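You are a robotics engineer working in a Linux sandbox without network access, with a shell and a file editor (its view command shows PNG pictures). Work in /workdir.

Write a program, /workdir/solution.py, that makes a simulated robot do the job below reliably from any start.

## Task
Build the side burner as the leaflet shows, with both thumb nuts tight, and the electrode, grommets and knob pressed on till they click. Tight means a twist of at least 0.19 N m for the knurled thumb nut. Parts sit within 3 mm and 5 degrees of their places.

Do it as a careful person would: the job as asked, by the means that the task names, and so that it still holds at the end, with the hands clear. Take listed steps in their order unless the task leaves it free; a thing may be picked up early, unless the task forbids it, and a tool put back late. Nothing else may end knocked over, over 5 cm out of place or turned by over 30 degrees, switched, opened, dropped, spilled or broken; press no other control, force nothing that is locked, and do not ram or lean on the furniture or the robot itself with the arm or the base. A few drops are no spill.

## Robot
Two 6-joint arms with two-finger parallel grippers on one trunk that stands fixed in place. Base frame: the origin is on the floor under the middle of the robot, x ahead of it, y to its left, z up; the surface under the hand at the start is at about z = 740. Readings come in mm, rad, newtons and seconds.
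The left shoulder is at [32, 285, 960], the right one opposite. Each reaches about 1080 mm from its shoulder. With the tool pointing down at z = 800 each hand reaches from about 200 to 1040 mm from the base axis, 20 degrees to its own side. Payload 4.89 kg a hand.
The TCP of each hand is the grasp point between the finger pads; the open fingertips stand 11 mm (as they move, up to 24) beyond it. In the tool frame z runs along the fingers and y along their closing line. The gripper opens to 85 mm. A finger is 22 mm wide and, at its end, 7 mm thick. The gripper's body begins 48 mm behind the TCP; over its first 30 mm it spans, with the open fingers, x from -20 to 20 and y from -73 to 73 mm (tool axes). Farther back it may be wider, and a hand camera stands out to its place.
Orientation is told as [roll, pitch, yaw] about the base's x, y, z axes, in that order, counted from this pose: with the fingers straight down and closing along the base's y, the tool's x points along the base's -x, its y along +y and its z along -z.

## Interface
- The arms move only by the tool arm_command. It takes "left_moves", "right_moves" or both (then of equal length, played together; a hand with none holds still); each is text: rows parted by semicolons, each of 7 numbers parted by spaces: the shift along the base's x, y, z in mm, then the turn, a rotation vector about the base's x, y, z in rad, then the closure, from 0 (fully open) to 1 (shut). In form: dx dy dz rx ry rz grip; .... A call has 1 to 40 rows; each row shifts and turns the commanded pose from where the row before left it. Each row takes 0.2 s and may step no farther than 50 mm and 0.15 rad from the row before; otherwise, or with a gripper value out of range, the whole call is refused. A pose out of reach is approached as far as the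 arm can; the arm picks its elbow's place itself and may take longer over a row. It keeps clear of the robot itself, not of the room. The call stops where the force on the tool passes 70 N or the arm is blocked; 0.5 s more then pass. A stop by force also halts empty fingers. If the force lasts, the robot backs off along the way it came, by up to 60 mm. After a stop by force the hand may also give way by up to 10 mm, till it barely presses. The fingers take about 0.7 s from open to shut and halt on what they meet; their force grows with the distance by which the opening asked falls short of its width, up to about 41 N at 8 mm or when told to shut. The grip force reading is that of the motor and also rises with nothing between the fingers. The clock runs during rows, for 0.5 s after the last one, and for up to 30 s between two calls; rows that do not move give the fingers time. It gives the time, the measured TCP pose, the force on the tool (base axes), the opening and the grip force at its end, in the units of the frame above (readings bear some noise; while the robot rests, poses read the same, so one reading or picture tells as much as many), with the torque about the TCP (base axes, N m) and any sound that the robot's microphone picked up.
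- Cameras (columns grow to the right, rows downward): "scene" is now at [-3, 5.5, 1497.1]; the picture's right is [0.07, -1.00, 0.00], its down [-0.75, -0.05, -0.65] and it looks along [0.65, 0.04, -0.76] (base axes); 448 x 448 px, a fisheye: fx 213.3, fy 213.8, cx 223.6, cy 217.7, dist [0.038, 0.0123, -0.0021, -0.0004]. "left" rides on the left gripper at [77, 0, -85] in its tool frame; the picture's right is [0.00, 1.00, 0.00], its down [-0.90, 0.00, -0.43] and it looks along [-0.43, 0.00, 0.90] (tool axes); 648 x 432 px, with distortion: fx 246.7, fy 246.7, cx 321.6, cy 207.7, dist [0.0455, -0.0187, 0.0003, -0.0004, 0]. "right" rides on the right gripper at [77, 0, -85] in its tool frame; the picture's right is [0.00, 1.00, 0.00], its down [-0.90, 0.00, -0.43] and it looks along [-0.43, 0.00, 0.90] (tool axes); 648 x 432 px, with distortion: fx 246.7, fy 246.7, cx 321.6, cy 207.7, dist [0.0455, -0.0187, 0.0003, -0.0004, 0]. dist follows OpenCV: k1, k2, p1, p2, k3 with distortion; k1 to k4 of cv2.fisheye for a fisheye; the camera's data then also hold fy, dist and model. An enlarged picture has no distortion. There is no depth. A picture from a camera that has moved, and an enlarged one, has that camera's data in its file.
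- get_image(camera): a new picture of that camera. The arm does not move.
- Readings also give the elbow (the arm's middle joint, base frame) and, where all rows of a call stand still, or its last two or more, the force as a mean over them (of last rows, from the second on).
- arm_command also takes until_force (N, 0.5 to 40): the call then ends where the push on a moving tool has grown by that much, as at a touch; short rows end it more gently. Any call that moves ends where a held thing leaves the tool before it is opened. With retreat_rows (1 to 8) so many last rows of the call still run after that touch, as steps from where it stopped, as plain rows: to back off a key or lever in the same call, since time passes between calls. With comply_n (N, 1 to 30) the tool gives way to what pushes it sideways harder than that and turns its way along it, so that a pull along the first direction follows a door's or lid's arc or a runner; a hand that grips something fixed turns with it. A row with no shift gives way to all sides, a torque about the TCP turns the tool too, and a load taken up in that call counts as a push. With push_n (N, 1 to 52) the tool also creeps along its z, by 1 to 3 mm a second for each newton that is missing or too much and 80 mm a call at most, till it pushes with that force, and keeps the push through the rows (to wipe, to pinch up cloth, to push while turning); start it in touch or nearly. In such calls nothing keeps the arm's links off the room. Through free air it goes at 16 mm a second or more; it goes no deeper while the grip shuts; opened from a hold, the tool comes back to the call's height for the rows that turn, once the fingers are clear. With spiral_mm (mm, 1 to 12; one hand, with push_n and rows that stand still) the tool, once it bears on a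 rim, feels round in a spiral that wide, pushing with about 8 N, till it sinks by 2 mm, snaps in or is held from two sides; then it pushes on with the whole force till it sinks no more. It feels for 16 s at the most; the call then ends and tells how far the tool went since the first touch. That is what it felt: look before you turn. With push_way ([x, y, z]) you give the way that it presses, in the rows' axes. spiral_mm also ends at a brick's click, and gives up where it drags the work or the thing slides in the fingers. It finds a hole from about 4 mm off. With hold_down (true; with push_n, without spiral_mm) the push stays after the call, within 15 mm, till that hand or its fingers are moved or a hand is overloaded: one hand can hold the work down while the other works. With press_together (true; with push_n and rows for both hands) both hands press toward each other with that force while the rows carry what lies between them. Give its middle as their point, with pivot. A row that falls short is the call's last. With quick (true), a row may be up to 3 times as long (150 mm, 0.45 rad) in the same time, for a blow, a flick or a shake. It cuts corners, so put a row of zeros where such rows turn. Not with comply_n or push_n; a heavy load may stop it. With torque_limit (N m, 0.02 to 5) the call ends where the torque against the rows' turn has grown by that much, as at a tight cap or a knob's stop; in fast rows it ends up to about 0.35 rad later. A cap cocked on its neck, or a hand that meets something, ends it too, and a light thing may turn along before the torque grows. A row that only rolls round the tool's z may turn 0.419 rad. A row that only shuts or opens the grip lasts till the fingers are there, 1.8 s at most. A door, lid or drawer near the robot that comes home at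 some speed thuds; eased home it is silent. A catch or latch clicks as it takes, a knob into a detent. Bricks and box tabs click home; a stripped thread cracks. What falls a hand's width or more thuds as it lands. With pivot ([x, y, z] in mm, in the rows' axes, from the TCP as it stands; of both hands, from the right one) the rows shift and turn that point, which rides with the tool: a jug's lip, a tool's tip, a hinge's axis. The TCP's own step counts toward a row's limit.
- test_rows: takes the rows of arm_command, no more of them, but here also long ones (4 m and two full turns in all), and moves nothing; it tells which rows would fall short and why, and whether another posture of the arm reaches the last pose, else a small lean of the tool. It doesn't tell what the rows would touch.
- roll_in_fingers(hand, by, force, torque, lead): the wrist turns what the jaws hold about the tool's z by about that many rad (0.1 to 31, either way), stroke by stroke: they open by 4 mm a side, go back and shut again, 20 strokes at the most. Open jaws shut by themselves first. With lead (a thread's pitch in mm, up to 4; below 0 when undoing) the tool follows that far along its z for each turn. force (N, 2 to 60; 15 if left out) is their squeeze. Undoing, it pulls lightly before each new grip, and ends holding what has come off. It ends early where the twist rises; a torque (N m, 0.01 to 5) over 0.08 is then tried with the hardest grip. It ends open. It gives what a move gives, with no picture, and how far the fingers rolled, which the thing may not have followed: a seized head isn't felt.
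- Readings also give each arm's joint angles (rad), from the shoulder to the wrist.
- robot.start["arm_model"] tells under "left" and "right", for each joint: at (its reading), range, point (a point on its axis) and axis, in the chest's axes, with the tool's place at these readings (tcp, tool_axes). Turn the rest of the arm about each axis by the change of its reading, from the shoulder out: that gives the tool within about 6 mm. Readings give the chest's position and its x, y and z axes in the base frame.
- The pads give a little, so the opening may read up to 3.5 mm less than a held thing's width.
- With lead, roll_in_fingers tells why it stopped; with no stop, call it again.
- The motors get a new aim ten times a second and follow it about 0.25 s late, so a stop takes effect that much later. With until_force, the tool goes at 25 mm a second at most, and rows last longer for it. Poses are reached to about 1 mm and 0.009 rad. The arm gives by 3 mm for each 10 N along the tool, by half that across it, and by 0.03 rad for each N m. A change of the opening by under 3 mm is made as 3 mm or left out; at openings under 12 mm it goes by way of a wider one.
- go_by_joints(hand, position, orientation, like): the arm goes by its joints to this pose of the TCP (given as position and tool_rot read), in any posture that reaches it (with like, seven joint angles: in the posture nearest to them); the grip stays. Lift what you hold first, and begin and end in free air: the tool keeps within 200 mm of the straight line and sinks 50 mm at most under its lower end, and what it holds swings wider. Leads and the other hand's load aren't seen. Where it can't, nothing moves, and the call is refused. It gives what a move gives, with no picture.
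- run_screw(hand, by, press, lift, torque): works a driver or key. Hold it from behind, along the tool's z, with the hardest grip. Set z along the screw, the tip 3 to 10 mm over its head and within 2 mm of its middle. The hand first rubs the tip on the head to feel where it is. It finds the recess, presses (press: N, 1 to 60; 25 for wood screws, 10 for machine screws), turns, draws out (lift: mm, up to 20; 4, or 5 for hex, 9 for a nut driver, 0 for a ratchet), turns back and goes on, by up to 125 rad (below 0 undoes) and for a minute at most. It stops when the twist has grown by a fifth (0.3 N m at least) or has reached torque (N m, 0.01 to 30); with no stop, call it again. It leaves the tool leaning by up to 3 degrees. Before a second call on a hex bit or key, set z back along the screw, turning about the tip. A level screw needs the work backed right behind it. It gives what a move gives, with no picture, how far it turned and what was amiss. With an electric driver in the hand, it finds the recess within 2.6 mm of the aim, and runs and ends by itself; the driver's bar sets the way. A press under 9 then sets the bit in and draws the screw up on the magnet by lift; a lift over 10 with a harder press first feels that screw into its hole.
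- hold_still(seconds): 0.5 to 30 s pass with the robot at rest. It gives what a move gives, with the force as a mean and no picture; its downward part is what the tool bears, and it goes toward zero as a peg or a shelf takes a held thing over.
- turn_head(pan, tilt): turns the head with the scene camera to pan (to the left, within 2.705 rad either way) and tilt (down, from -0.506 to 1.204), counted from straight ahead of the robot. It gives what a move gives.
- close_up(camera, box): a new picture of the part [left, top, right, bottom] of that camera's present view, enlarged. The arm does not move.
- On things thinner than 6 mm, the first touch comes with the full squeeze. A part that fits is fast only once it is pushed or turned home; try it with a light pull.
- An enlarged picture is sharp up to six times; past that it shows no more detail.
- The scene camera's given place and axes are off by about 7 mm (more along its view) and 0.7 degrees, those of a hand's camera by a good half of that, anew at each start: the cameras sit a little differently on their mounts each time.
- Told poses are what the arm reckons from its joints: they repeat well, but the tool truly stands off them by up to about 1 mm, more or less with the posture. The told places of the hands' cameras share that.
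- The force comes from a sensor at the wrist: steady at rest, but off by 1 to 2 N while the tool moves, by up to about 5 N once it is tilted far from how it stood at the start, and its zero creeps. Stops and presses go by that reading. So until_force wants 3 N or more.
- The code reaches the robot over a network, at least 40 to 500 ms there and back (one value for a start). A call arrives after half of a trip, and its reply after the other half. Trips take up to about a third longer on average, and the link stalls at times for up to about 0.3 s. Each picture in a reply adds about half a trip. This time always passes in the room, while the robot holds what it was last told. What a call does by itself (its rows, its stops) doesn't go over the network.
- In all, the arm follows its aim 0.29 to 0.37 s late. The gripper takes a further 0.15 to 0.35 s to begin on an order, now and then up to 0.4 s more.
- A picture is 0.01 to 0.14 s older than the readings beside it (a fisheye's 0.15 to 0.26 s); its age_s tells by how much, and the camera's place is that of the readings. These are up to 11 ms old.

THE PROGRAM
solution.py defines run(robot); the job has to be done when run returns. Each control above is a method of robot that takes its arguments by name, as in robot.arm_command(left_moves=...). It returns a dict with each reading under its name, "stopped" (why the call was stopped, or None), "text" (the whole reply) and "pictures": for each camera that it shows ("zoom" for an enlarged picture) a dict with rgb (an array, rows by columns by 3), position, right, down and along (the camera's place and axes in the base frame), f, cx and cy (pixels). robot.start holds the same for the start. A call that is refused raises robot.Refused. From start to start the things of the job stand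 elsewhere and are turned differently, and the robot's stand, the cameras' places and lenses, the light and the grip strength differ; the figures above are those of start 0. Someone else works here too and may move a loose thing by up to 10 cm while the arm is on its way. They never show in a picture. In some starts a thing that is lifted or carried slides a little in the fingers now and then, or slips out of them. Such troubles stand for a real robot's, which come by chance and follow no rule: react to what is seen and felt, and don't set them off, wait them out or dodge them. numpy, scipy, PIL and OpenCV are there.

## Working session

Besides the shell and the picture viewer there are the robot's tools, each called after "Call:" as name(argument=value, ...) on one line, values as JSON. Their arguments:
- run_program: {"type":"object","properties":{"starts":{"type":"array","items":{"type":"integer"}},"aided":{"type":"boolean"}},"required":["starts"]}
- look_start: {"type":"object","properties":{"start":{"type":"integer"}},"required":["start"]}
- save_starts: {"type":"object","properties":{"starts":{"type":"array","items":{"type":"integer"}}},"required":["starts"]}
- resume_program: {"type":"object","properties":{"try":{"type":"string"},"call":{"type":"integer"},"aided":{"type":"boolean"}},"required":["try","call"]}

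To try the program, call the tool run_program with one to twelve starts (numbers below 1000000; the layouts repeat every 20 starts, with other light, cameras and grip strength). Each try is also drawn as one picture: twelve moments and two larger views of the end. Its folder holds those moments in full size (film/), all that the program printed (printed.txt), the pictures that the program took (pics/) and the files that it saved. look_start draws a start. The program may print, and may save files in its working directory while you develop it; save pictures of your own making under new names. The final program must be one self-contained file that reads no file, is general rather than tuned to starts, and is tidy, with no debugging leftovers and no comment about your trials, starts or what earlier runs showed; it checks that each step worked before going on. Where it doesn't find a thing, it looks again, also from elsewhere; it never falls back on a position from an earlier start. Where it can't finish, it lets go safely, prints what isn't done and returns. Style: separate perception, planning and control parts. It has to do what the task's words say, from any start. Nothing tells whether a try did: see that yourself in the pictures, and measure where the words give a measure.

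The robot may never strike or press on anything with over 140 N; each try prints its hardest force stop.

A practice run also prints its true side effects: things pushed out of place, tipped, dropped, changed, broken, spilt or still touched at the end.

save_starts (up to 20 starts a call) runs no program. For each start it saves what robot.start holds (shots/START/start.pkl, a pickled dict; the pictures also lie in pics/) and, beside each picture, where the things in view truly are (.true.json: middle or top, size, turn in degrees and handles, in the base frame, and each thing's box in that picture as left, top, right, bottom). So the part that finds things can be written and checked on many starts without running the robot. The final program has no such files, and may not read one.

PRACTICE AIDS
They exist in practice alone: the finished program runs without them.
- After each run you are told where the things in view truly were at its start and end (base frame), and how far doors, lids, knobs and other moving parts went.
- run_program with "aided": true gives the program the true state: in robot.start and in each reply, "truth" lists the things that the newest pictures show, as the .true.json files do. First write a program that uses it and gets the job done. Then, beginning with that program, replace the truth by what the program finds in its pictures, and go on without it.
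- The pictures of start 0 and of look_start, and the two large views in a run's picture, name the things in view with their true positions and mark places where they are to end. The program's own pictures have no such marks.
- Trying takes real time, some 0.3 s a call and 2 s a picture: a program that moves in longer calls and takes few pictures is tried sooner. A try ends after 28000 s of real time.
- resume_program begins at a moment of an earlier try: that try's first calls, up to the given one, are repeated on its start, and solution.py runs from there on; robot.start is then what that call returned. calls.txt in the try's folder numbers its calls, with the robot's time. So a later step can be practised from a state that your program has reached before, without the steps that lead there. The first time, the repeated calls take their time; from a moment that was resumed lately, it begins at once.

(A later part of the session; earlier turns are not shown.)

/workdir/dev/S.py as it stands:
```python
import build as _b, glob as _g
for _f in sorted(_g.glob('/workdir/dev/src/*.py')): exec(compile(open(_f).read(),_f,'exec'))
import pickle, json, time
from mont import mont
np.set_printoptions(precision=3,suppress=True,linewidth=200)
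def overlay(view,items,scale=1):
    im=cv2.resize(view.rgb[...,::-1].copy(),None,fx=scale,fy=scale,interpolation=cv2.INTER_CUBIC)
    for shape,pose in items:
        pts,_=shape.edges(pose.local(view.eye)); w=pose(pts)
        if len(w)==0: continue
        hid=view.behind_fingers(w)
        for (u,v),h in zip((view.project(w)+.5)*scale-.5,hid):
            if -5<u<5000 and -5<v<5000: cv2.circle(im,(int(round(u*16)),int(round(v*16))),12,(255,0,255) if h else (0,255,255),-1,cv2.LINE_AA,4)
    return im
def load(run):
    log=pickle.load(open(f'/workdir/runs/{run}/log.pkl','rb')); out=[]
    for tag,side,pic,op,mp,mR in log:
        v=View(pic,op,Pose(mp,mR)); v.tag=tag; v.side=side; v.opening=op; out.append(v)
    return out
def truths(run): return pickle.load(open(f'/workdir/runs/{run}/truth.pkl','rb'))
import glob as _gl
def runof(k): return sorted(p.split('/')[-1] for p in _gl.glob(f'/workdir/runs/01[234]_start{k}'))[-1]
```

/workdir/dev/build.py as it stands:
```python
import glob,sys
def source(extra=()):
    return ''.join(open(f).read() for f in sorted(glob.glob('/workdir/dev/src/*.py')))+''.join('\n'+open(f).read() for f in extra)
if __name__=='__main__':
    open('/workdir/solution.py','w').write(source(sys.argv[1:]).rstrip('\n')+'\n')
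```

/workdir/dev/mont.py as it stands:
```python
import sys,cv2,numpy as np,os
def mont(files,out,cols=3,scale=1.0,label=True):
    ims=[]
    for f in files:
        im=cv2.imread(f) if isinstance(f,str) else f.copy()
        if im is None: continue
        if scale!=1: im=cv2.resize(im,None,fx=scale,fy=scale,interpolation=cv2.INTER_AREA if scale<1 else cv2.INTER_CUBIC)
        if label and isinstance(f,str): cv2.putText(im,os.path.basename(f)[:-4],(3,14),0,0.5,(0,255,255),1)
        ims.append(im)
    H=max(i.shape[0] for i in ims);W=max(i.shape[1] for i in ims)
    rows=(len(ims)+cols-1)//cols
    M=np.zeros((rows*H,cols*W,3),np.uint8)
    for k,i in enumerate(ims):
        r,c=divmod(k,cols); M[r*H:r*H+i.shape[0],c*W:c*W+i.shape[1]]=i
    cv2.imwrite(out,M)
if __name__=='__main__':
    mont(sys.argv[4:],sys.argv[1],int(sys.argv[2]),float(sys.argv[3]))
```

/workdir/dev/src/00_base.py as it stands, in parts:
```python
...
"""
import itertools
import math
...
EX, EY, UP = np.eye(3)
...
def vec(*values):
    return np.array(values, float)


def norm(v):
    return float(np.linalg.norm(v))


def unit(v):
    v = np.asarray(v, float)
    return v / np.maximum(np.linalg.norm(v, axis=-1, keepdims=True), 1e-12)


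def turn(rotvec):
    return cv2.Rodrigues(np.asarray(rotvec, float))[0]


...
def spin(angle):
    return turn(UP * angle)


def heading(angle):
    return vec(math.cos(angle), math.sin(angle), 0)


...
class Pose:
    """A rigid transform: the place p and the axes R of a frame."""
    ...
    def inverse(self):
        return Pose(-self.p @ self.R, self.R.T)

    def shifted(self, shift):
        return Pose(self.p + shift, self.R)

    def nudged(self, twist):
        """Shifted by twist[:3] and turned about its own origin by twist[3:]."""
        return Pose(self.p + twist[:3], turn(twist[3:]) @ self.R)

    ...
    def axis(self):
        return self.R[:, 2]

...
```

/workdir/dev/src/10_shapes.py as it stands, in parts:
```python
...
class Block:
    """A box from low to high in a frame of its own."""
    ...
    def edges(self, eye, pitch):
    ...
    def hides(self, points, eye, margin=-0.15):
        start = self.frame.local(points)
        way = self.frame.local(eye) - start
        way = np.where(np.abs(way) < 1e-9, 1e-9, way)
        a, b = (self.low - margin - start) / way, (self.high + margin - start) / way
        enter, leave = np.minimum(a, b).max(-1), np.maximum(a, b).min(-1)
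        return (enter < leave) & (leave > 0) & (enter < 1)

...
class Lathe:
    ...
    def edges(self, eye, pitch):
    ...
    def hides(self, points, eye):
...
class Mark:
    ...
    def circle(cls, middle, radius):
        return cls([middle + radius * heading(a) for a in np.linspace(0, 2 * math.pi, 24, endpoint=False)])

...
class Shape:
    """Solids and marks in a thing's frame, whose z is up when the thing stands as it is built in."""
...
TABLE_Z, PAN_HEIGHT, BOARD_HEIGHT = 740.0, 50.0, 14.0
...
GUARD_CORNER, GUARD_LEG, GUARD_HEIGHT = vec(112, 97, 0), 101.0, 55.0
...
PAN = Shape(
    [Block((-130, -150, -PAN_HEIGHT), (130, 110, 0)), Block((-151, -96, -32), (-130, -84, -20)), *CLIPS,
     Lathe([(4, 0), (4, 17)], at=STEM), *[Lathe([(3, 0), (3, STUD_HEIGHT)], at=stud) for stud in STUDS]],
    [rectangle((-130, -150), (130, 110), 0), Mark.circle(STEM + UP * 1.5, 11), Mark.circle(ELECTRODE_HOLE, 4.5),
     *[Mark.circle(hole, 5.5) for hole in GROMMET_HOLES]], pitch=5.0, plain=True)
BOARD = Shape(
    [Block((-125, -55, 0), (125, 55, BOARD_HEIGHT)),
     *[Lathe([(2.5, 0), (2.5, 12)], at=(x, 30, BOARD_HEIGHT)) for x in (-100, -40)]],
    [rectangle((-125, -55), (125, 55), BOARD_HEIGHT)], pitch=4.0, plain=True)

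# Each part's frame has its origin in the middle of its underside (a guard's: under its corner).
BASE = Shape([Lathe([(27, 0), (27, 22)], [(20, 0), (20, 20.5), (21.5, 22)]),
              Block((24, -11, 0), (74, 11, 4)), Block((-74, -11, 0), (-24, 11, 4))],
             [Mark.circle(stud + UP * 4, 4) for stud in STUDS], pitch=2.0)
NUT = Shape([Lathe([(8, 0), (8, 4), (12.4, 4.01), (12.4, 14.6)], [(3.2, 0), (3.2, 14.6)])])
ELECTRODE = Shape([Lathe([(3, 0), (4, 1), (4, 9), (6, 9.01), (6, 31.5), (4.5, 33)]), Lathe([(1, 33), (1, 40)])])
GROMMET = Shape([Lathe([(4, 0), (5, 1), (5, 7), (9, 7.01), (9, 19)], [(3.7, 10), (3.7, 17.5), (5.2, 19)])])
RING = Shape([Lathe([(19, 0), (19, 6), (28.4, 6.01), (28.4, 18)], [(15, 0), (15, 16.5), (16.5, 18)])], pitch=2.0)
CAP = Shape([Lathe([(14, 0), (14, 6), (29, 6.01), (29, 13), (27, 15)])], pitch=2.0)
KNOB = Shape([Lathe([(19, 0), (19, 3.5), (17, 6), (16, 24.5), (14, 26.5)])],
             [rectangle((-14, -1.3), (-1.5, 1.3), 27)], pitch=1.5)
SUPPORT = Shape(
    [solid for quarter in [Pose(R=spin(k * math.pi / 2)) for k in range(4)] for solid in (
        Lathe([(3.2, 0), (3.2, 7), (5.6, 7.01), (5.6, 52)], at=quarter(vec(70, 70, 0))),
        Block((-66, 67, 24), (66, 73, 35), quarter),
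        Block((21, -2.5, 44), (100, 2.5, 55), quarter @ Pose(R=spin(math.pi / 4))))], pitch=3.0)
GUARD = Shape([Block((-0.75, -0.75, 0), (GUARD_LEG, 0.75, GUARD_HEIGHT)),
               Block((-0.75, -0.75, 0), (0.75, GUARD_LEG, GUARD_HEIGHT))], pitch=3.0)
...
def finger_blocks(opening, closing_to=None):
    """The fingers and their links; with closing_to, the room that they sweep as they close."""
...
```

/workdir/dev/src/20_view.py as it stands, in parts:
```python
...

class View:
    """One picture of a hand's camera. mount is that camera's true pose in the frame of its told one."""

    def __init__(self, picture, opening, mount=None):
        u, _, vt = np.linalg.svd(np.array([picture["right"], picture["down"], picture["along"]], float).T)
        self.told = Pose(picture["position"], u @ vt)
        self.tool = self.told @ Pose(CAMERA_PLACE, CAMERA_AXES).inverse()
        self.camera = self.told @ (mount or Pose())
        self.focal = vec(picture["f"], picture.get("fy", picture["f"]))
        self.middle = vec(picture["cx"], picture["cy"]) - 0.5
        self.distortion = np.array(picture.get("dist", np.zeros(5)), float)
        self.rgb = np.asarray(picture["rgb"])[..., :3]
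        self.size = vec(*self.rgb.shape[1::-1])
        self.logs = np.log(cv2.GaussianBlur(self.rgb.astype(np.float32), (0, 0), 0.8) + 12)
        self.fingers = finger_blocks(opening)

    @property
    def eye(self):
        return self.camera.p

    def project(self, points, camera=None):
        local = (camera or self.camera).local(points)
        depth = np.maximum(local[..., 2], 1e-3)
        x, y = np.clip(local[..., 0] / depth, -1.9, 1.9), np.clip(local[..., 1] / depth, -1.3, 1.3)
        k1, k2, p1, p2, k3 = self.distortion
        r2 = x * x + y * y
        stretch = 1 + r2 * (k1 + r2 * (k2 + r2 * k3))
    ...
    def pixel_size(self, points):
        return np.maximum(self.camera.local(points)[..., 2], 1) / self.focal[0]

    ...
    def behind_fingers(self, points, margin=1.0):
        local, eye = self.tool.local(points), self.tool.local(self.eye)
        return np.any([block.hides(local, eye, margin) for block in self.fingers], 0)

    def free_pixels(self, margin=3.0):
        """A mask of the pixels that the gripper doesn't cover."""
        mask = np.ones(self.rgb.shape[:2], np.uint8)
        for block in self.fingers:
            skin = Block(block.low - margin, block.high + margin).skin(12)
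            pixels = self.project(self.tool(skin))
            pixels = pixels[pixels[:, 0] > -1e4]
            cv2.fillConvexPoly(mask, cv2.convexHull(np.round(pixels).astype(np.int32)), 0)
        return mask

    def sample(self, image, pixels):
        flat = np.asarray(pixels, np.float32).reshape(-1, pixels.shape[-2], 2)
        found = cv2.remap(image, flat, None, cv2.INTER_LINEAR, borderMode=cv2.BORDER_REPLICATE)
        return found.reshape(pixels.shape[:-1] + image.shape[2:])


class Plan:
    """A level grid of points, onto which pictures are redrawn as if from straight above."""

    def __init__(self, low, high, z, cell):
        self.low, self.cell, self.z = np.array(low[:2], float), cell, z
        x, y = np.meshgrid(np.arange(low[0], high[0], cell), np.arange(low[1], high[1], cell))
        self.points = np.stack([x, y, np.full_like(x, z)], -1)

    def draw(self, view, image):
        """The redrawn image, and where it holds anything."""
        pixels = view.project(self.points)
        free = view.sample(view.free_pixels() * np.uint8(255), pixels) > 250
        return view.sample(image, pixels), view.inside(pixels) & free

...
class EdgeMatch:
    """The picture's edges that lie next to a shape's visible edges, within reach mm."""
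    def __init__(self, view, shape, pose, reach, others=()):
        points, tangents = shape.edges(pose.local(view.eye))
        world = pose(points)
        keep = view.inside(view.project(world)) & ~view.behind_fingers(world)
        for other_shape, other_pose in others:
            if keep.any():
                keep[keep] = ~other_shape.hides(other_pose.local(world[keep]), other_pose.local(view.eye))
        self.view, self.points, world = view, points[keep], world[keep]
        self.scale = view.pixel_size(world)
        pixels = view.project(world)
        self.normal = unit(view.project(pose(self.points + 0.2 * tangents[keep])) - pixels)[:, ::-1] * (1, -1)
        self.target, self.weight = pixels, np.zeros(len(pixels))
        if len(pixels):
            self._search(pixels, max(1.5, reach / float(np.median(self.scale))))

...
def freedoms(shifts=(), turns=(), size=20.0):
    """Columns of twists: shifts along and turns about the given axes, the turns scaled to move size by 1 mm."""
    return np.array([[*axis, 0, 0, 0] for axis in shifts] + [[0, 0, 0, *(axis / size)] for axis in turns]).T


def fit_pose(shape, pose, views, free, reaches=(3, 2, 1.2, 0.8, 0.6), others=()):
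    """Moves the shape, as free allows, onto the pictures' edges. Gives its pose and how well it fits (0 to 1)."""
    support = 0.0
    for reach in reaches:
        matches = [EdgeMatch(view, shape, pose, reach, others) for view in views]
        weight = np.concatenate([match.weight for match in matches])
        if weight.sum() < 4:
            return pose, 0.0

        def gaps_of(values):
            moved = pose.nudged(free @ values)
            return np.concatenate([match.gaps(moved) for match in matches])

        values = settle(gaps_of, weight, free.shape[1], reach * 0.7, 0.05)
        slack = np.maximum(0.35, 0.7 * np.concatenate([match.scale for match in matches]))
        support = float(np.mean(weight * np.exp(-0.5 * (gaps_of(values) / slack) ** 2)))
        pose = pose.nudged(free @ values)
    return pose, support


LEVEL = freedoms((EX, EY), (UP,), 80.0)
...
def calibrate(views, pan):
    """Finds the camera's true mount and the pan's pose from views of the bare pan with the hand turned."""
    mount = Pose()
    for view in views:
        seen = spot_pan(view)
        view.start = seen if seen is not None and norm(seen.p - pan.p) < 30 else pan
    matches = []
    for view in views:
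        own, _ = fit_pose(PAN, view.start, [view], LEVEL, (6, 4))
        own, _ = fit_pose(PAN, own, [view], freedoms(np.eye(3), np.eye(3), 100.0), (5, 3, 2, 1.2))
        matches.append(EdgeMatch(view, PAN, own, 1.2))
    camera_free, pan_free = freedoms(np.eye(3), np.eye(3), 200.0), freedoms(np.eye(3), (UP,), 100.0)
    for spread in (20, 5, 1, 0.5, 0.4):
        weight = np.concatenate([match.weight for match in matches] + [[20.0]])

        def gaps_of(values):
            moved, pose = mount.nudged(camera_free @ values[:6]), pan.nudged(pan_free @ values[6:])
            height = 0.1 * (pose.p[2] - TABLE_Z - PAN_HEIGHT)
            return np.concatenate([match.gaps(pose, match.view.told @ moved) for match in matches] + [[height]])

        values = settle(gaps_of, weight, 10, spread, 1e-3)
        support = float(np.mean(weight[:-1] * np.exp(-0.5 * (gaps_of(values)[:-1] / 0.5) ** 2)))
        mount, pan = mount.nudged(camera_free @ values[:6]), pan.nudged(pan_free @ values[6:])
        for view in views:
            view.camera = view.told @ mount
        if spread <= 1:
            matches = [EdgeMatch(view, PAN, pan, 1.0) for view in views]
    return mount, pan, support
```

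View /workdir/pics/m.png

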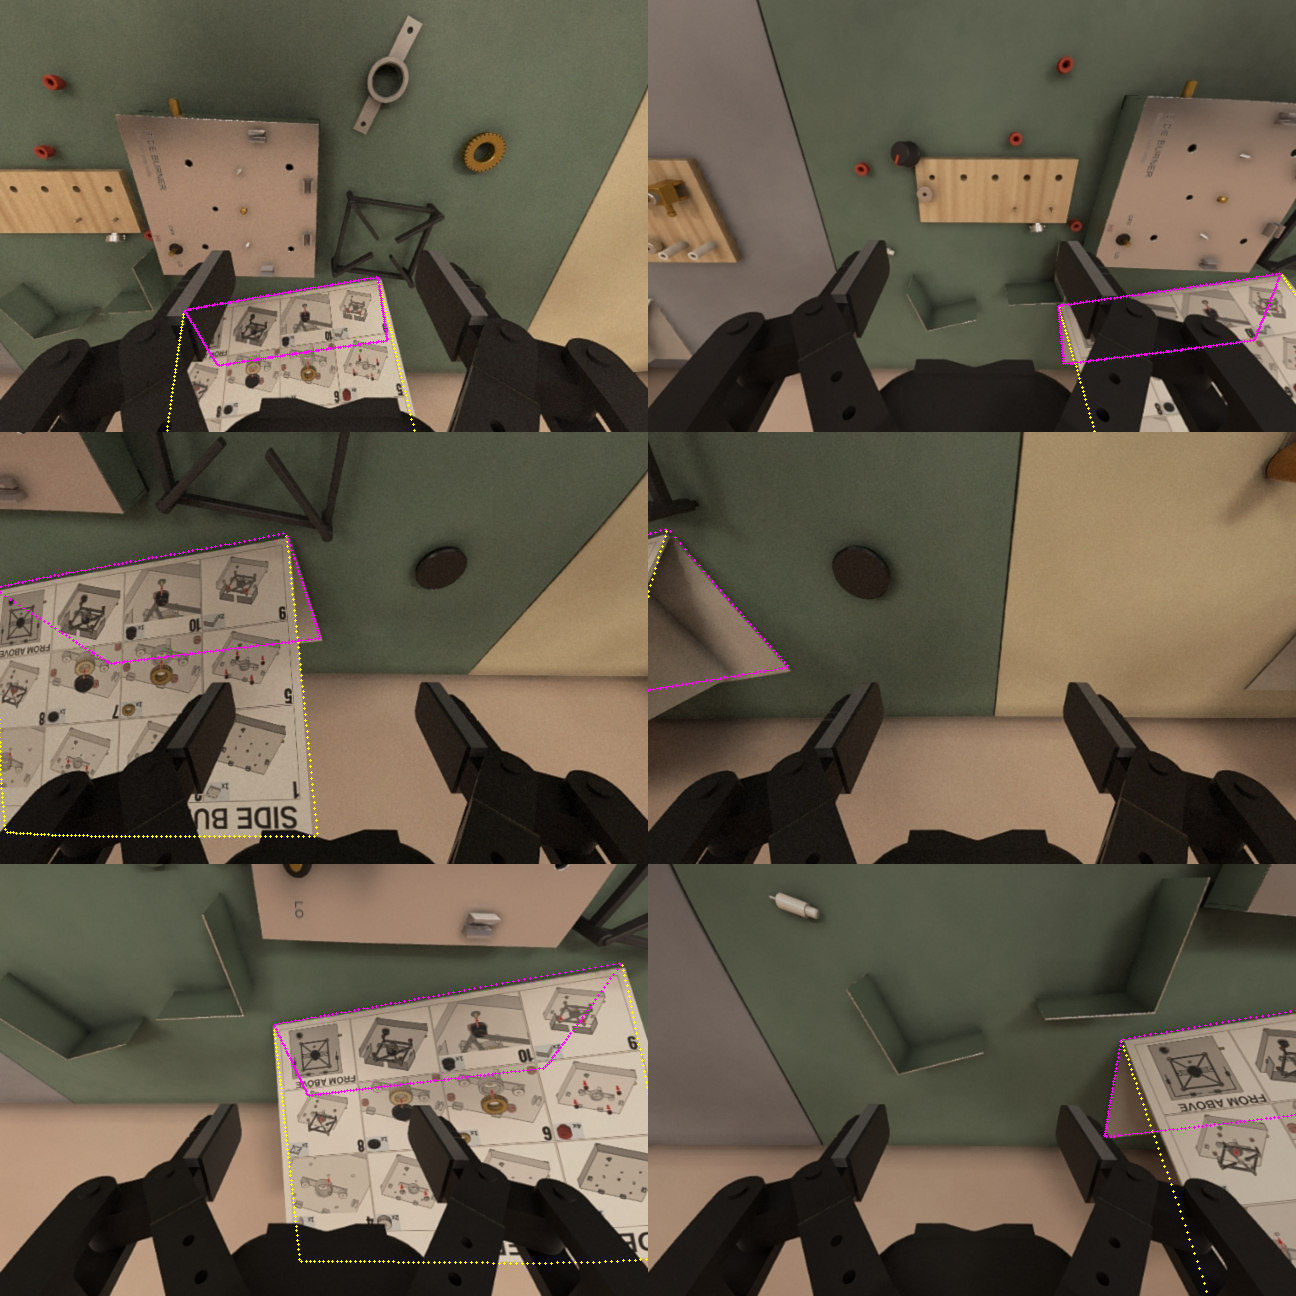

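```bash
cd /workdir/dev; python - <<'EOF'
s=open('src/10_shapes.py').read()
s=s.replace('''
# Each part's frame''','''LEAFLET_FACE = Pose(R=turn(EY * 0.612))
LEAFLET = Shape([Block((0, -210, 0), (3, 210, 324), LEAFLET_FACE), Block((0, -210, 0), (193, 210, 2))], pitch=10.0)

# Each part's frame''')
open('src/10_shapes.py','w').write(s)
s=open('src/20_view.py').read()
s=s.replace('''    """One picture of a hand's camera. mount is that camera's true pose in the frame of its told one."""

    def __init__(self, picture, opening, mount=None):''','''    """One picture of a hand's camera.

    mount is that camera's true pose in the frame of its told one, and table_tint the table's colour in it.
    """

    def __init__(self, picture, opening, mount=None, table_tint=None):''')
s=s.replace('''        self.fingers = finger_blocks(opening)

''','''        self.fingers = finger_blocks(opening)
        self.table_tint = table_tint
        self._cues = {}

''')
s=s.replace('''        return found.reshape(pixels.shape[:-1] + image.shape[2:])

''','''        return found.reshape(pixels.shape[:-1] + image.shape[2:])

    def cues(self, grain):
        """Maps, grain pixels to a cell, of the edges in each direction and of each colour: see Outline."""
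        grain = 2 ** max(0, round(2 * math.log2(grain)) / 2)
        if grain not in self._cues:
            small = cv2.resize(self.rgb.astype(np.float32), None, fx=1 / grain, fy=1 / grain,
                               interpolation=cv2.INTER_AREA)
            logs = np.log(cv2.GaussianBlur(small, (0, 0), 0.7) + 12)
            maps = np.dstack([*edge_maps(logs), *colour_maps(tint(logs) - self.table_tint).values()])
            self._cues[grain] = np.pad(2 * maps - 1, ((1, 1), (1, 1), (0, 0)))
        return self._cues[grain], grain

''')
s=s.replace('''class View:''','''DIRECTIONS = 8
COLOURS = ("table", "wood", "red", "brass", "dark", "pale")


def tint(logs):
    """Redness, blueness and brightness from the logarithms of a picture's channels."""
    return np.stack([logs[..., 0] - logs[..., 1], logs[..., 2] - logs[..., 1], logs.mean(-1)], -1)


def colour_maps(relative_tint):
    """How surely (0 to 1) each pixel has each of COLOURS, from its tint against the green table's."""
    def over(values, level, width):
        return np.clip(0.5 + (values - level) / width, 0, 1)

    red, blue, bright = np.moveaxis(relative_tint, -1, 0)
    grey = over(red + 0.5 * blue, 0.1, 0.06) * over(red, 0.05, 0.04) * over(-red, -0.42, 0.1) * over(blue, -0.04, 0.04)
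    return {"table": over(-np.abs(red), -0.07, 0.05) * over(-np.abs(blue), -0.09, 0.06),
            "wood": over(red, 0.14, 0.06) * over(-red, -0.4, 0.1) * over(-blue, 0.045, 0.04) * over(blue, -0.27, 0.1),
            "red": over(red, 0.48, 0.16) * over(blue, -0.28, 0.1),
            "brass": over(-blue, 0.32, 0.12) * over(red, 0.15, 0.1),
            "dark": grey * over(-bright, 0.1, 0.2),
            "pale": grey * over(bright, -0.3, 0.2)}


def edge_maps(logs):
    """How surely (0 to 1) an edge runs through each pixel, for each of DIRECTIONS across it."""
    dx, dy = (cv2.Sobel(logs, cv2.CV_32F, k, 1 - k, scale=1 / 8) for k in (1, 0))
    xx, yy, xy = (dx * dx).sum(-1), (dy * dy).sum(-1), (dx * dy).sum(-1)
    strength, across = (xx + yy) / (xx + yy + 0.06 ** 2), np.arctan2(2 * xy, xx - yy)
    return [strength * np.maximum(np.cos(across - 2 * math.pi * k / DIRECTIONS), 0) for k in range(DIRECTIONS)]


class View:''')
open('src/20_view.py','w').write(s)
EOF
cat > src/15_kinds.py <<'EOF'


@dataclass(frozen=True, eq=False)
class Kind:
    """A kind of thing: what it looks like, how many there are, and in how many turns it looks the same."""
    name: str
    shape: Shape
    colour: str
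    count: int = 1
    sameness: int = 0       # 0: round
    tumbles: bool = False   # may come to rest on its side or top

    @property
    def middle(self):
        return (self.shape.skin.min(0) + self.shape.skin.max(0)) / 2

    @property
    def radius(self):
        return float(np.linalg.norm(self.shape.skin - self.middle, axis=1).max())


PAN_KIND = Kind("pan", PAN, "pale", sameness=1)
BOARD_KIND = Kind("parts board", BOARD, "wood", sameness=2)
LEAFLET_KIND = Kind("leaflet", LEAFLET, "pale", sameness=1)
BASE_KIND = Kind("burner base", BASE, "pale", sameness=2)
NUT_KIND = Kind("thumb nut", NUT, "pale", 2, tumbles=True)
ELECTRODE_KIND = Kind("electrode", ELECTRODE, "pale", tumbles=True)
GROMMET_KIND = Kind("grommet", GROMMET, "red", 4, tumbles=True)
RING_KIND = Kind("flame ring", RING, "brass")
CAP_KIND = Kind("burner cap", CAP, "dark")
SUPPORT_KIND = Kind("pan support", SUPPORT, "dark", sameness=4)
GUARD_KIND = Kind("wind guard", GUARD, "mirror", 2, sameness=1)
KNOB_KIND = Kind("knob", KNOB, "dark", tumbles=True)


@dataclass(eq=False)
class Thing:
    kind: Kind
    pose: Pose
    score: float = 1.0

    @property
    def middle(self):
        return self.pose(self.kind.middle)

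    @property
    def skin(self):
        return self.pose(self.kind.shape.skin)
EOF
sed -i 's/^import itertools/import functools\nimport itertools/' src/00_base.py
sed -i 's/    @property\n    def middle(self):\n        return (self.shape/XX/' src/15_kinds.py
python - <<'EOF'
s=open('/workdir/dev/src/15_kinds.py').read()
s=s.replace('''    @property
    def middle(self):
        return (self.shape''','''    @functools.cached_property
    def middle(self):
        return (self.shape''').replace('''    @property
    def radius''','''    @functools.cached_property
    def radius''')
open('/workdir/dev/src/15_kinds.py','w').write(s)
s=open('/workdir/dev/src/20_view.py').read()
s=s.replace('''        for other_shape, other_pose in others:
            if keep.any():
                keep[keep] = ~other_shape.hides(other_pose.local(world[keep]), other_pose.local(view.eye))
''','''        keep[keep] = ~view.behind(others, world[keep])
''')
s=s.replace('''    def free_pixels(self''','''    def behind(self, things, points):
        """Which of the points the things hide."""
        hidden = np.zeros(len(points), bool)
        for thing in things:
            way, middle = unit(points - self.eye), thing.middle - self.eye
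            close = np.linalg.norm(np.cross(way, middle), axis=-1) < thing.kind.radius
            if close.any():
                hidden[close] |= thing.kind.shape.hides(thing.pose.local(points[close]), thing.pose.local(self.eye))
        return hidden

    def free_pixels(self''')
open('/workdir/dev/src/20_view.py','w').write(s)
EOF
cat > src/30_find.py <<'EOF'


# ======================================================================================
# Perception: finding things
# ======================================================================================

def table_tint_in(views):
    """The tint of the table, which is the greenest large surface in the views."""
    plan = Plan((330, -650), (1050, 650), TABLE_Z, 6.0)
    seen = np.vstack([drawn[valid] for drawn, valid in (plan.draw(view, tint(view.logs)) for view in views)])
    greenest = np.percentile(seen[:, 0], 15)
    return np.median(seen[np.abs(seen[:, 0] - greenest) < 0.03], 0)


class Outline:
    """What a view should show of a thing: edges, with the thing's colour inside them and another outside."""

    def __init__(self, view, kind, pose, others, cell):
        shape, eye = kind.shape, pose.local(view.eye)
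        points, tangents = shape.edges(eye)
        stride = max(1, len(points) // 90)
        points, tangents = points[::stride], tangents[::stride]
        world = pose(points)
        seen = ~view.behind_fingers(world) & ~view.behind(others, world)
        points, tangents, world = points[seen], tangents[seen], world[seen]
        pixel = float(view.pixel_size(pose(kind.middle)))
        self.view, (self.maps, self.grain) = view, view.cues(cell / pixel)
        along = view.project(pose(points + 0.2 * tangents)) - view.project(world)
        direction = np.round(np.arctan2(along[:, 0], -along[:, 1]) / math.pi * DIRECTIONS).astype(int) % DIRECTIONS
        self.points, self.layer, self.weight = world, direction, np.ones(len(world))
        if kind.colour in COLOURS:
            aside = unit(np.cross(tangents, eye - points)) * 1.6 * pixel * self.grain
            probes = np.vstack([points + aside, points - aside])
            inside = shape.hides(probes + unit(probes - eye) * 2 * kind.radius, eye)
            self.points = np.vstack([world, pose(probes)])
            self.layer = np.r_[direction, np.full(len(probes), DIRECTIONS + COLOURS.index(kind.colour))]
            self.weight = np.r_[self.weight, np.where(inside, 0.5, -0.5)]
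        self.weight *= stride * shape.pitch / (pixel * self.grain)

    def evidence(self, shifts):
        """For each shift of the thing, what speaks for it less what speaks against it; and the most there could be."""
        pixels = self.view.project(self.points + shifts[:, None])
        cells = np.clip(np.floor((pixels + 0.5) / self.grain) + 1, 0, vec(*self.maps.shape[1::-1]) - 1).astype(int)
        found = self.maps[cells[..., 1], cells[..., 0], self.layer]
        return found @ self.weight, (found != 0) @ np.abs(self.weight)


def grid(span, step, axes=(EX, EY)):
    """Shifts in a disc of the plane of the two axes."""
    ticks = step * np.arange(-(span // step), span // step + 1)
    return np.array([a * axes[0] + b * axes[1] for a in ticks for b in ticks if math.hypot(a, b) <= span + step / 2])


def search(kind, poses, shifts, views, others, cell):
    """Each of the poses at its best shift, with the evidence for it; the best first."""
    found = []
    for pose in poses:
        evidence = sum(Outline(view, kind, pose, others, cell).evidence(shifts)[0] for view in views)
        best = int(np.argmax(evidence))
        found.append((float(evidence[best]), pose.shifted(shifts[best])))
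    return sorted(found, key=lambda pair: -pair[0])


def likeness(kind, pose, views, others, cell):
    """The evidence for the thing at this pose, and its share (-1 to 1) of the most there could be."""
    evidence, most = np.sum([Outline(view, kind, pose, others, cell).evidence(np.zeros((1, 3))) for view in views], 0)
    return float(evidence[0]), float(evidence[0] / max(most[0], 20))


def rested(kind, axes, middle, floor):
    """The pose with these axes that has its middle over the given point and its lowest point on the floor."""
    place = middle - axes @ kind.middle
    return Pose((*place[:2], floor - (kind.shape.skin @ axes[2]).min()), axes)


def postures(kind, step, tilts=(math.pi / 2, math.pi)):
    """The axes in which a thing of this kind may be found, about step apart."""
    turns = [0.0] if not kind.sameness else np.arange(0, 2 * math.pi / kind.sameness, step)
    found = [spin(angle) for angle in turns]
    for tilt in tilts if kind.tumbles else ():
        count = max(1, round(2 * math.pi * math.sin(tilt) / step))
        found += [spin(2 * math.pi * k / count) @ turn(EY * tilt) for k in range(count)]
    return found


def floors_at(point, things):
    """The heights on which a thing at this point may rest."""
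    floors = [TABLE_Z]
    for thing in things:
        if thing.kind in (PAN_KIND, BOARD_KIND):
            slab = thing.kind.shape.solids[0]
            top = thing.pose.p[2] + slab.high[2]
            local = thing.pose.local(point)[:2]
            outside = np.maximum(slab.low[:2] - local, local - slab.high[:2]).max()
            floors = [top] if outside < -12 else floors + [top] if outside < 12 else floors
    return floors


def best_views(views, point, others, count):
    """The views that show the point largest."""
    point = point[None]
    showing = [view for view in views if view.inside(view.project(point), 8)[0]
               and not view.behind_fingers(point, 2)[0] and not view.behind(others, point)[0]]
    return sorted(showing, key=lambda view: norm(view.eye - point) / view.focal[0])[:count]


def turning(kind, pose):
    """The axes about which a turn of the thing can be seen, as long as it stays at rest."""
    return (UP,) if kind.sameness or abs(pose.axis[2]) < 0.99 else ()


def place_near(kind, point, views, others, span, cell, tilts=(math.pi / 2, math.pi)):
    """The thing of this kind that the views show best within span of the point; None if they show nothing there."""
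    if not views:
        return None
    step = np.clip(3.5 * cell / kind.radius, 0.1, 0.45)
    poses = [rested(kind, axes, point, floor) for axes in postures(kind, step, tilts)
             for floor in floors_at(point, others)]
    rated = []
    for _, pose in search(kind, poses, grid(span, cell), views, others, cell)[:4]:
        free = freedoms((EX, EY), turning(kind, pose), kind.radius)
        pose, _ = fit_pose(kind, pose, views, free, (2 * cell, cell, 0.7 * cell), others)
        rated.append((*likeness(kind, pose, views, others, 0.7 * cell), pose))
    _, share, pose = max(rated, key=lambda entry: entry[0])
    return Thing(kind, pose, share)


class TableMap:
    """The views' colours, redrawn from above and merged."""

    def __init__(self, views, others, z=TABLE_Z + 12):
        self.plan = Plan((280, -760), (1160, 760), z, 3.0)
        self.views, self.others = views, others
        merged = self.merge(self.plan, [np.dstack(list(colour_maps(tint(view.logs) - view.table_tint).values()))
                                        for view in views])
        self.colours = dict(zip(COLOURS, np.moveaxis(merged, -1, 0)))
        _, labels, stats, _ = cv2.connectedComponentsWithStats((self.colours["table"] > 0.6).astype(np.uint8))
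        green = np.argwhere(labels == 1 + np.argmax(stats[1:, cv2.CC_STAT_AREA]))[:, ::-1]
        self.on_table = cv2.fillConvexPoly(np.zeros(labels.shape, np.uint8), cv2.convexHull(green.astype(np.int32)), 1)

    def merge(self, plan, images):
        total, weights = 0.0, 1e-3
        for view, image in zip(self.views, images):
            drawn, valid = plan.draw(view, image)
            valid[valid] = ~view.behind(self.others, plan.points[valid])
            weight = (valid * (300 / np.linalg.norm(plan.points - view.eye, axis=-1)) ** 4)[..., None]
            total, weights = total + weight * drawn.reshape(valid.shape + (-1,)), weights + weight
        return (total / weights).astype(np.float32)

    def spots(self, colour, radius, count, taken=()):
        """Points around which, within radius, there is most of the colour."""
        present = self.colours[colour] * self.on_table
        for thing in taken:
            cells = np.round(self.plan.cells(thing.skin)).astype(np.int32)
            cv2.fillConvexPoly(present, cv2.convexHull(cells), 0)
        cells = round(radius / self.plan.cell)
        disc = cv2.getStructuringElement(cv2.MORPH_ELLIPSE, (2 * cells + 1, 2 * cells + 1)).astype(np.float32)
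        cover = cv2.GaussianBlur(cv2.filter2D(present, -1, disc / disc.sum()), (0, 0), 0.25 * cells)
        points = []
        while len(points) < count and cover.max() > 0.1:
            peak = np.unravel_index(np.argmax(cover), cover.shape)[::-1]
            points.append(self.plan.place(peak))
            cv2.circle(cover, tuple(map(int, peak)), round(1.7 * cells), 0, -1)
        return points

    def guard_poses(self, count):
        """Poses at which thin bright lines, at the height of a wind guard's top edge, meet at a right angle."""
        plan = Plan((280, -760), (1160, 760), TABLE_Z + GUARD_HEIGHT, 2.0)
        lines = []
        for view in self.views:
            shine = np.log(view.rgb.astype(np.float32) + 12) @ np.float32([1, -0.3, 0.3])
            ridge = cv2.morphologyEx(cv2.GaussianBlur(shine, (0, 0), 0.6), cv2.MORPH_TOPHAT, np.ones((5, 5)))
            lines.append(cv2.GaussianBlur(np.clip(ridge / 0.2 - 0.25, 0, 1), (0, 0), 0.7))
        lines = self.merge(plan, lines)[..., 0]
        lines = cv2.morphologyEx(lines, cv2.MORPH_TOPHAT, np.ones((5, 5)))
        lines *= cv2.resize(self.on_table, lines.shape[::-1])
        length, quarter = round(GUARD_LEG / plan.cell), 30
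        legs = []
        for k in range(4 * quarter):
            kernel = np.zeros((2 * length + 1, 2 * length + 1), np.uint8)
            end = length * (1 + heading(k / quarter * math.pi / 2)[:2])
            cv2.line(kernel, (length, length), tuple(map(int, np.round(end))), 255, 1, cv2.LINE_AA)
            legs.append(np.maximum(cv2.filter2D(lines, -1, np.float32(kernel / kernel.sum())), 0))
        corners = np.array([legs[k] * legs[(k + quarter) % len(legs)] for k in range(len(legs))])
        best, poses = corners.max(0), []
        for _ in range(count):
            row, column = map(int, np.unravel_index(np.argmax(best), best.shape))
            angle = np.argmax(corners[:, row, column]) / quarter * math.pi / 2
            poses.append(Pose(plan.place((column, row)) - UP * GUARD_HEIGHT, spin(angle)))
            cv2.circle(best, (column, row), 12, 0, -1)
        return poses


def find_leaflet(views, pan):
    """The leaflet, which stands somewhere behind the pan and faces the robot."""
    poses = [Pose((pan.p[0] + 200, pan.p[1], TABLE_Z), spin(angle)) for angle in np.arange(-0.6, 0.61, 0.1)]
    others = [Thing(PAN_KIND, pan)]
    pose = search(LEAFLET_KIND, poses, grid(220, 12), views, others, 12)[0][1]
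    pose, _ = fit_pose(LEAFLET_KIND, pose, views, freedoms((EX, EY), (UP,), 200), (20, 10, 5, 3), others)
    return Thing(LEAFLET_KIND, pose, likeness(LEAFLET_KIND, pose, views, others, 5)[1])


def overlapping(a, b):
    """Whether the two things can't both be there."""
    if norm(a.middle - b.middle) > a.kind.radius + b.kind.radius:
        return False
    small, large = sorted((a, b), key=lambda thing: thing.kind.radius)
    if small.kind is large.kind and norm(a.middle - b.middle) < 0.8 * a.kind.radius:
        return True
    return np.linalg.norm(large.skin - small.middle, axis=1).min() < 0.35 * min(small.kind.radius, 20)


def find_things(views, known, wanted):
    """Looks for as many things of each kind as wanted says, besides the known ones. Gives those found."""
    table = TableMap(views, [thing for thing in known if thing.kind in (PAN_KIND, LEAFLET_KIND)])
    things = list(known)
    for kind in sorted(wanted, key=lambda kind: -kind.radius):
        if kind is GUARD_KIND:
            candidates = [place_guard(pose, views, things) for pose in table.guard_poses(wanted[kind] + 3)]
        else:
            extent = np.sort(np.ptp(kind.shape.skin, axis=0))
            radius = extent[1] / 2 if kind.tumbles or kind is BASE_KIND else extent[2] / 2
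            taken = [thing for thing in things if thing.kind.colour == kind.colour or thing.kind is PAN_KIND]
            cell = np.clip(kind.radius / 25, 1.5, 5)
            candidates = [place_near(kind, spot, best_views(views, spot + UP * 5, things, 3), things,
                                     np.clip(0.6 * radius, 10, 35), cell)
                          for spot in table.spots(kind.colour, radius, wanted[kind] + 2, taken)]
        count = 0
        for thing in sorted(filter(None, candidates), key=lambda thing: -thing.score):
            if DEBUG: print('   ',kind.name,thing.middle,round(thing.pose.tilt,2),round(thing.score,2))
            if count < wanted[kind] and thing.score > LEAST_SCORE and not any(overlapping(thing, other) for other in things):
                things.append(thing)
                count += 1
    return things[len(known):]


def place_guard(pose, views, others):
    views = best_views(views, pose(vec(20, 20, GUARD_HEIGHT)), others, 4)
    if not views:
        return None
    pose, support = fit_pose(GUARD_KIND, pose, views, LEVEL, (4, 2.5, 1.5), others)
    return Thing(GUARD_KIND, pose, support)


LEAST_SCORE = 0.0
DEBUG = False
EOF
python - <<'EOF'
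s=open('/workdir/dev/src/20_view.py').read()
s=s.replace('''def fit_pose(shape, pose, views, free, reaches=(3, 2, 1.2, 0.8, 0.6), others=()):
    """Moves the shape, as free allows, onto the pictures' edges. Gives its pose and how well it fits (0 to 1)."""
    support = 0.0
    for reach in reaches:
        matches = [EdgeMatch(view, shape, pose, reach, others) for view in views]''','''def fit_pose(kind, pose, views, free, reaches=(3, 2, 1.2, 0.8, 0.6), others=()):
    """Moves a thing, as free allows, onto the pictures' edges. Gives its pose and how well it fits (0 to 1)."""
    support = 0.0
    for reach in reaches:
        matches = [EdgeMatch(view, kind.shape, pose, reach, others) for view in views]''')
s=s.replace("moved = pose.nudged(free @ values)","moved = pose.nudged(free @ values, kind.middle)").replace("pose = pose.nudged(free @ values)\n","pose = pose.nudged(free @ values, kind.middle)\n")
s=s.replace("fit_pose(PAN,","fit_pose(PAN_KIND,")
open('/workdir/dev/src/20_view.py','w').write(s)
s=open('/workdir/dev/src/00_base.py').read()
s=s.replace('''    def nudged(self, twist):
        """Shifted by twist[:3] and turned about its own origin by twist[3:]."""
        return Pose(self.p + twist[:3], turn(twist[3:]) @ self.R)''','''    def nudged(self, twist, pivot=(0, 0, 0)):
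        """Shifted by twist[:3] and turned by twist[3:] about the pivot, a point of its own frame."""
        R = turn(twist[3:]) @ self.R
        return Pose(self(pivot) + twist[:3] - R @ pivot, R)''')
open('/workdir/dev/src/00_base.py','w').write(s)
EOF
cat > t7.py <<'EOF'
import sys,os
os.environ['OMP_NUM_THREADS']='1';os.environ['OPENBLAS_NUM_THREADS']='1'
import S
from S import *
cv2.setNumThreads(1)
KINDS=[BOARD_KIND,BASE_KIND,NUT_KIND,ELECTRODE_KIND,GROMMET_KIND,RING_KIND,CAP_KIND,SUPPORT_KIND,GUARD_KIND,KNOB_KIND]
def prep(k):
    V=load(runof(k)); T=truths(runof(k))
    for side in('left','right'):
        mount=[v for v in V if v.side==side][-1]; mount=mount.told.inverse()@mount.camera
        tt=table_tint_in([v for v in V if v.side==side and v.tag in('survey',)])
        for v in V:
            if v.side==side: v.table_tint=tt; v.camera=v.told@mount
    W=[v for v in V if v.tag in('survey','cal')]
    pan=next(p for p in map(spot_pan,W) if p is not None); pan,_=fit_pose(PAN_KIND,pan,W[:6],LEVEL,(6,3,1.5))
    return V,W,T,pan
def one(k):
    V,W,T,pan=prep(k); t0=time.time()
    leaf=find_leaflet([v for v in W if v.tag=='survey'],pan); t1=time.time()
    known=[Thing(PAN_KIND,pan),leaf]
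    found=find_things(W,known,{kd:kd.count for kd in KINDS}); t2=time.time()
    pickle.dump([(t.kind.name,t.pose.p,t.pose.R,t.score) for t in known+found],open(f'/tmp/scene{k}.pkl','wb'))
    out=f'L{k} {t1-t0:.0f}s {t2-t1:.0f}s'
    for th in [leaf]+found:
        n=th.kind.name.split()[-1]
        c=[t for t in T if t['name'].endswith(n)]
        t=min(c,key=lambda t:norm(th.middle-t['centre'])); e=norm((th.middle-t['centre'])[:2]); ez=th.middle[2]-t['centre'][2]; et=math.degrees(th.pose.tilt)-t['tilt']
        bad=e>4 or abs(ez)>3 or abs(et)>12
        out+=f" {n[:4]}:{th.score:.2f}"+(f"[!{e:.0f},{ez:.0f},{et:.0f}]" if bad else '')
    for kd in KINDS:
        if sum(t.kind is kd for t in found)<kd.count: out+=' MISSING '+kd.name
    return out
if __name__=='__main__':
    ks=[int(a) for a in sys.argv[1:]] or range(20)
    if len(ks)==1: S.DEBUG=True; print(one(ks[0]))
    else:
        import multiprocessing as mp
        with mp.Pool(2) as p:
            for r in p.imap(one,ks): print(r,flush=True)
EOF
time python t7.py 13
```

```text
    parts board [ 658.141 -411.233  753.   ] 0.0 0.86
    pan support [722.265 136.219 767.5  ] 0.0 0.59
    pan support [884.173 104.72  767.5  ] 0.0 -0.13
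    pan support [885.701 299.93  767.5  ] 0.0 -0.47
    wind guard [ 865.733 -499.907  767.5  ] 0.0 0.35
    wind guard [ 808.069 -333.366  767.5  ] 0.0 0.34
    wind guard [ 870.483 -496.195  767.5  ] 0.0 0.18
    wind guard [ 813.837 -337.969  767.5  ] 0.0 0.12
    wind guard [ 904.6   -267.272  767.5  ] 0.0 0.08
    burner base [1077.087  -39.359  751.   ] 0.0 -0.03
    burner base [451.917 130.213 751.   ] 0.0 -0.22
    burner base [517.455 114.576 751.   ] 0.0 -0.31
    flame ring [573.003 276.485 749.   ] 0.0 0.53
    flame ring [575.474 302.952 749.   ] 0.0 -0.44
    flame ring [544.183 269.36  749.   ] 0.0 -0.44
    burner cap [867.123 333.261 747.5  ] 0.0 0.54
    burner cap [936.289  91.295 747.5  ] 0.0 -0.04
    burner cap [ 603.86  -555.285  747.5  ] 0.0 -0.17
    knob [ 593.176 -544.929  758.987] 1.57 0.15
    knob [917.473 104.928 753.25 ] 3.14 -0.04
    knob [952.328 112.751 753.25 ] 3.14 -0.16
    electrode [1080.069   -3.223  746.   ] 1.57 0.09
    electrode [1088.981  -19.903  746.   ] 1.57 0.08
    electrode [428.442 132.243 746.   ] 1.57 -0.07
    thumb nut [1092.509  -45.384  752.4  ] 1.57 0.12
    thumb nut [515.875 101.008 747.3  ] 3.14 0.06
    thumb nut [423.046 142.105 747.3  ] 3.14 0.05
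    thumb nut [426.715 139.881 747.3  ] 3.14 -0.07
    grommet [ 619.128 -618.52   749.5  ] 0.0 0.83
    grommet [ 572.661 -384.21   749.5  ] 0.0 0.79
    grommet [ 480.566 -328.402  749.5  ] 0.0 0.76
    grommet [ 619.989 -623.135  749.5  ] 3.14 0.66
    grommet [ 571.718 -380.44   749.5  ] 3.14 0.28
    grommet [ 717.59  -270.183  749.5  ] 0.0 0.28
L13 2s 16s leaf:0.79 boar:0.86 supp:0.59 guar:0.35[!4,0,0] guar:0.34 ring:0.53 cap:0.54 knob:0.15[!4,-2,61] elec:0.09[!680,0,0] nut:0.12[!467,0,34] nut:0.06[!482,-5,124] grom:0.83 grom:0.79 grom:0.76 grom:0.28 MISSING burner base
real	0m18.682s
user	0m17.714s
sys	0m0.937s
```

```bash
cd /workdir/dev; cat > t8.py <<'EOF'
from t7 import *
ims=[]
for k in map(int,sys.argv[1:]):
    V,W,T,pan=prep(k)
    leaf=find_leaflet([v for v in W if v.tag=='survey'],pan)
    tm=TableMap(W,[Thing(PAN_KIND,pan),leaf]); c=tm.colours
    im=sum(c[n][...,None]*np.array(col) for n,col in dict(table=(0,70,0),wood=(40,120,170),red=(0,0,255),brass=(0,220,255),dark=(255,60,0),pale=(255,255,255)).items())
    im=np.clip(im*(0.6+0.4*tm.on_table[...,None]),0,255).astype(np.uint8).transpose(1,0,2)[::-1,::-1]
    ims.append(cv2.resize(im,None,fx=1.5,fy=1.5))
cv2.imwrite('/workdir/pics/m.png',np.vstack([np.hstack(ims[i:i+2]) for i in range(0,len(ims),2)]))
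EOF
python t8.py 13 9 16 7
```

```text
(no output)
```

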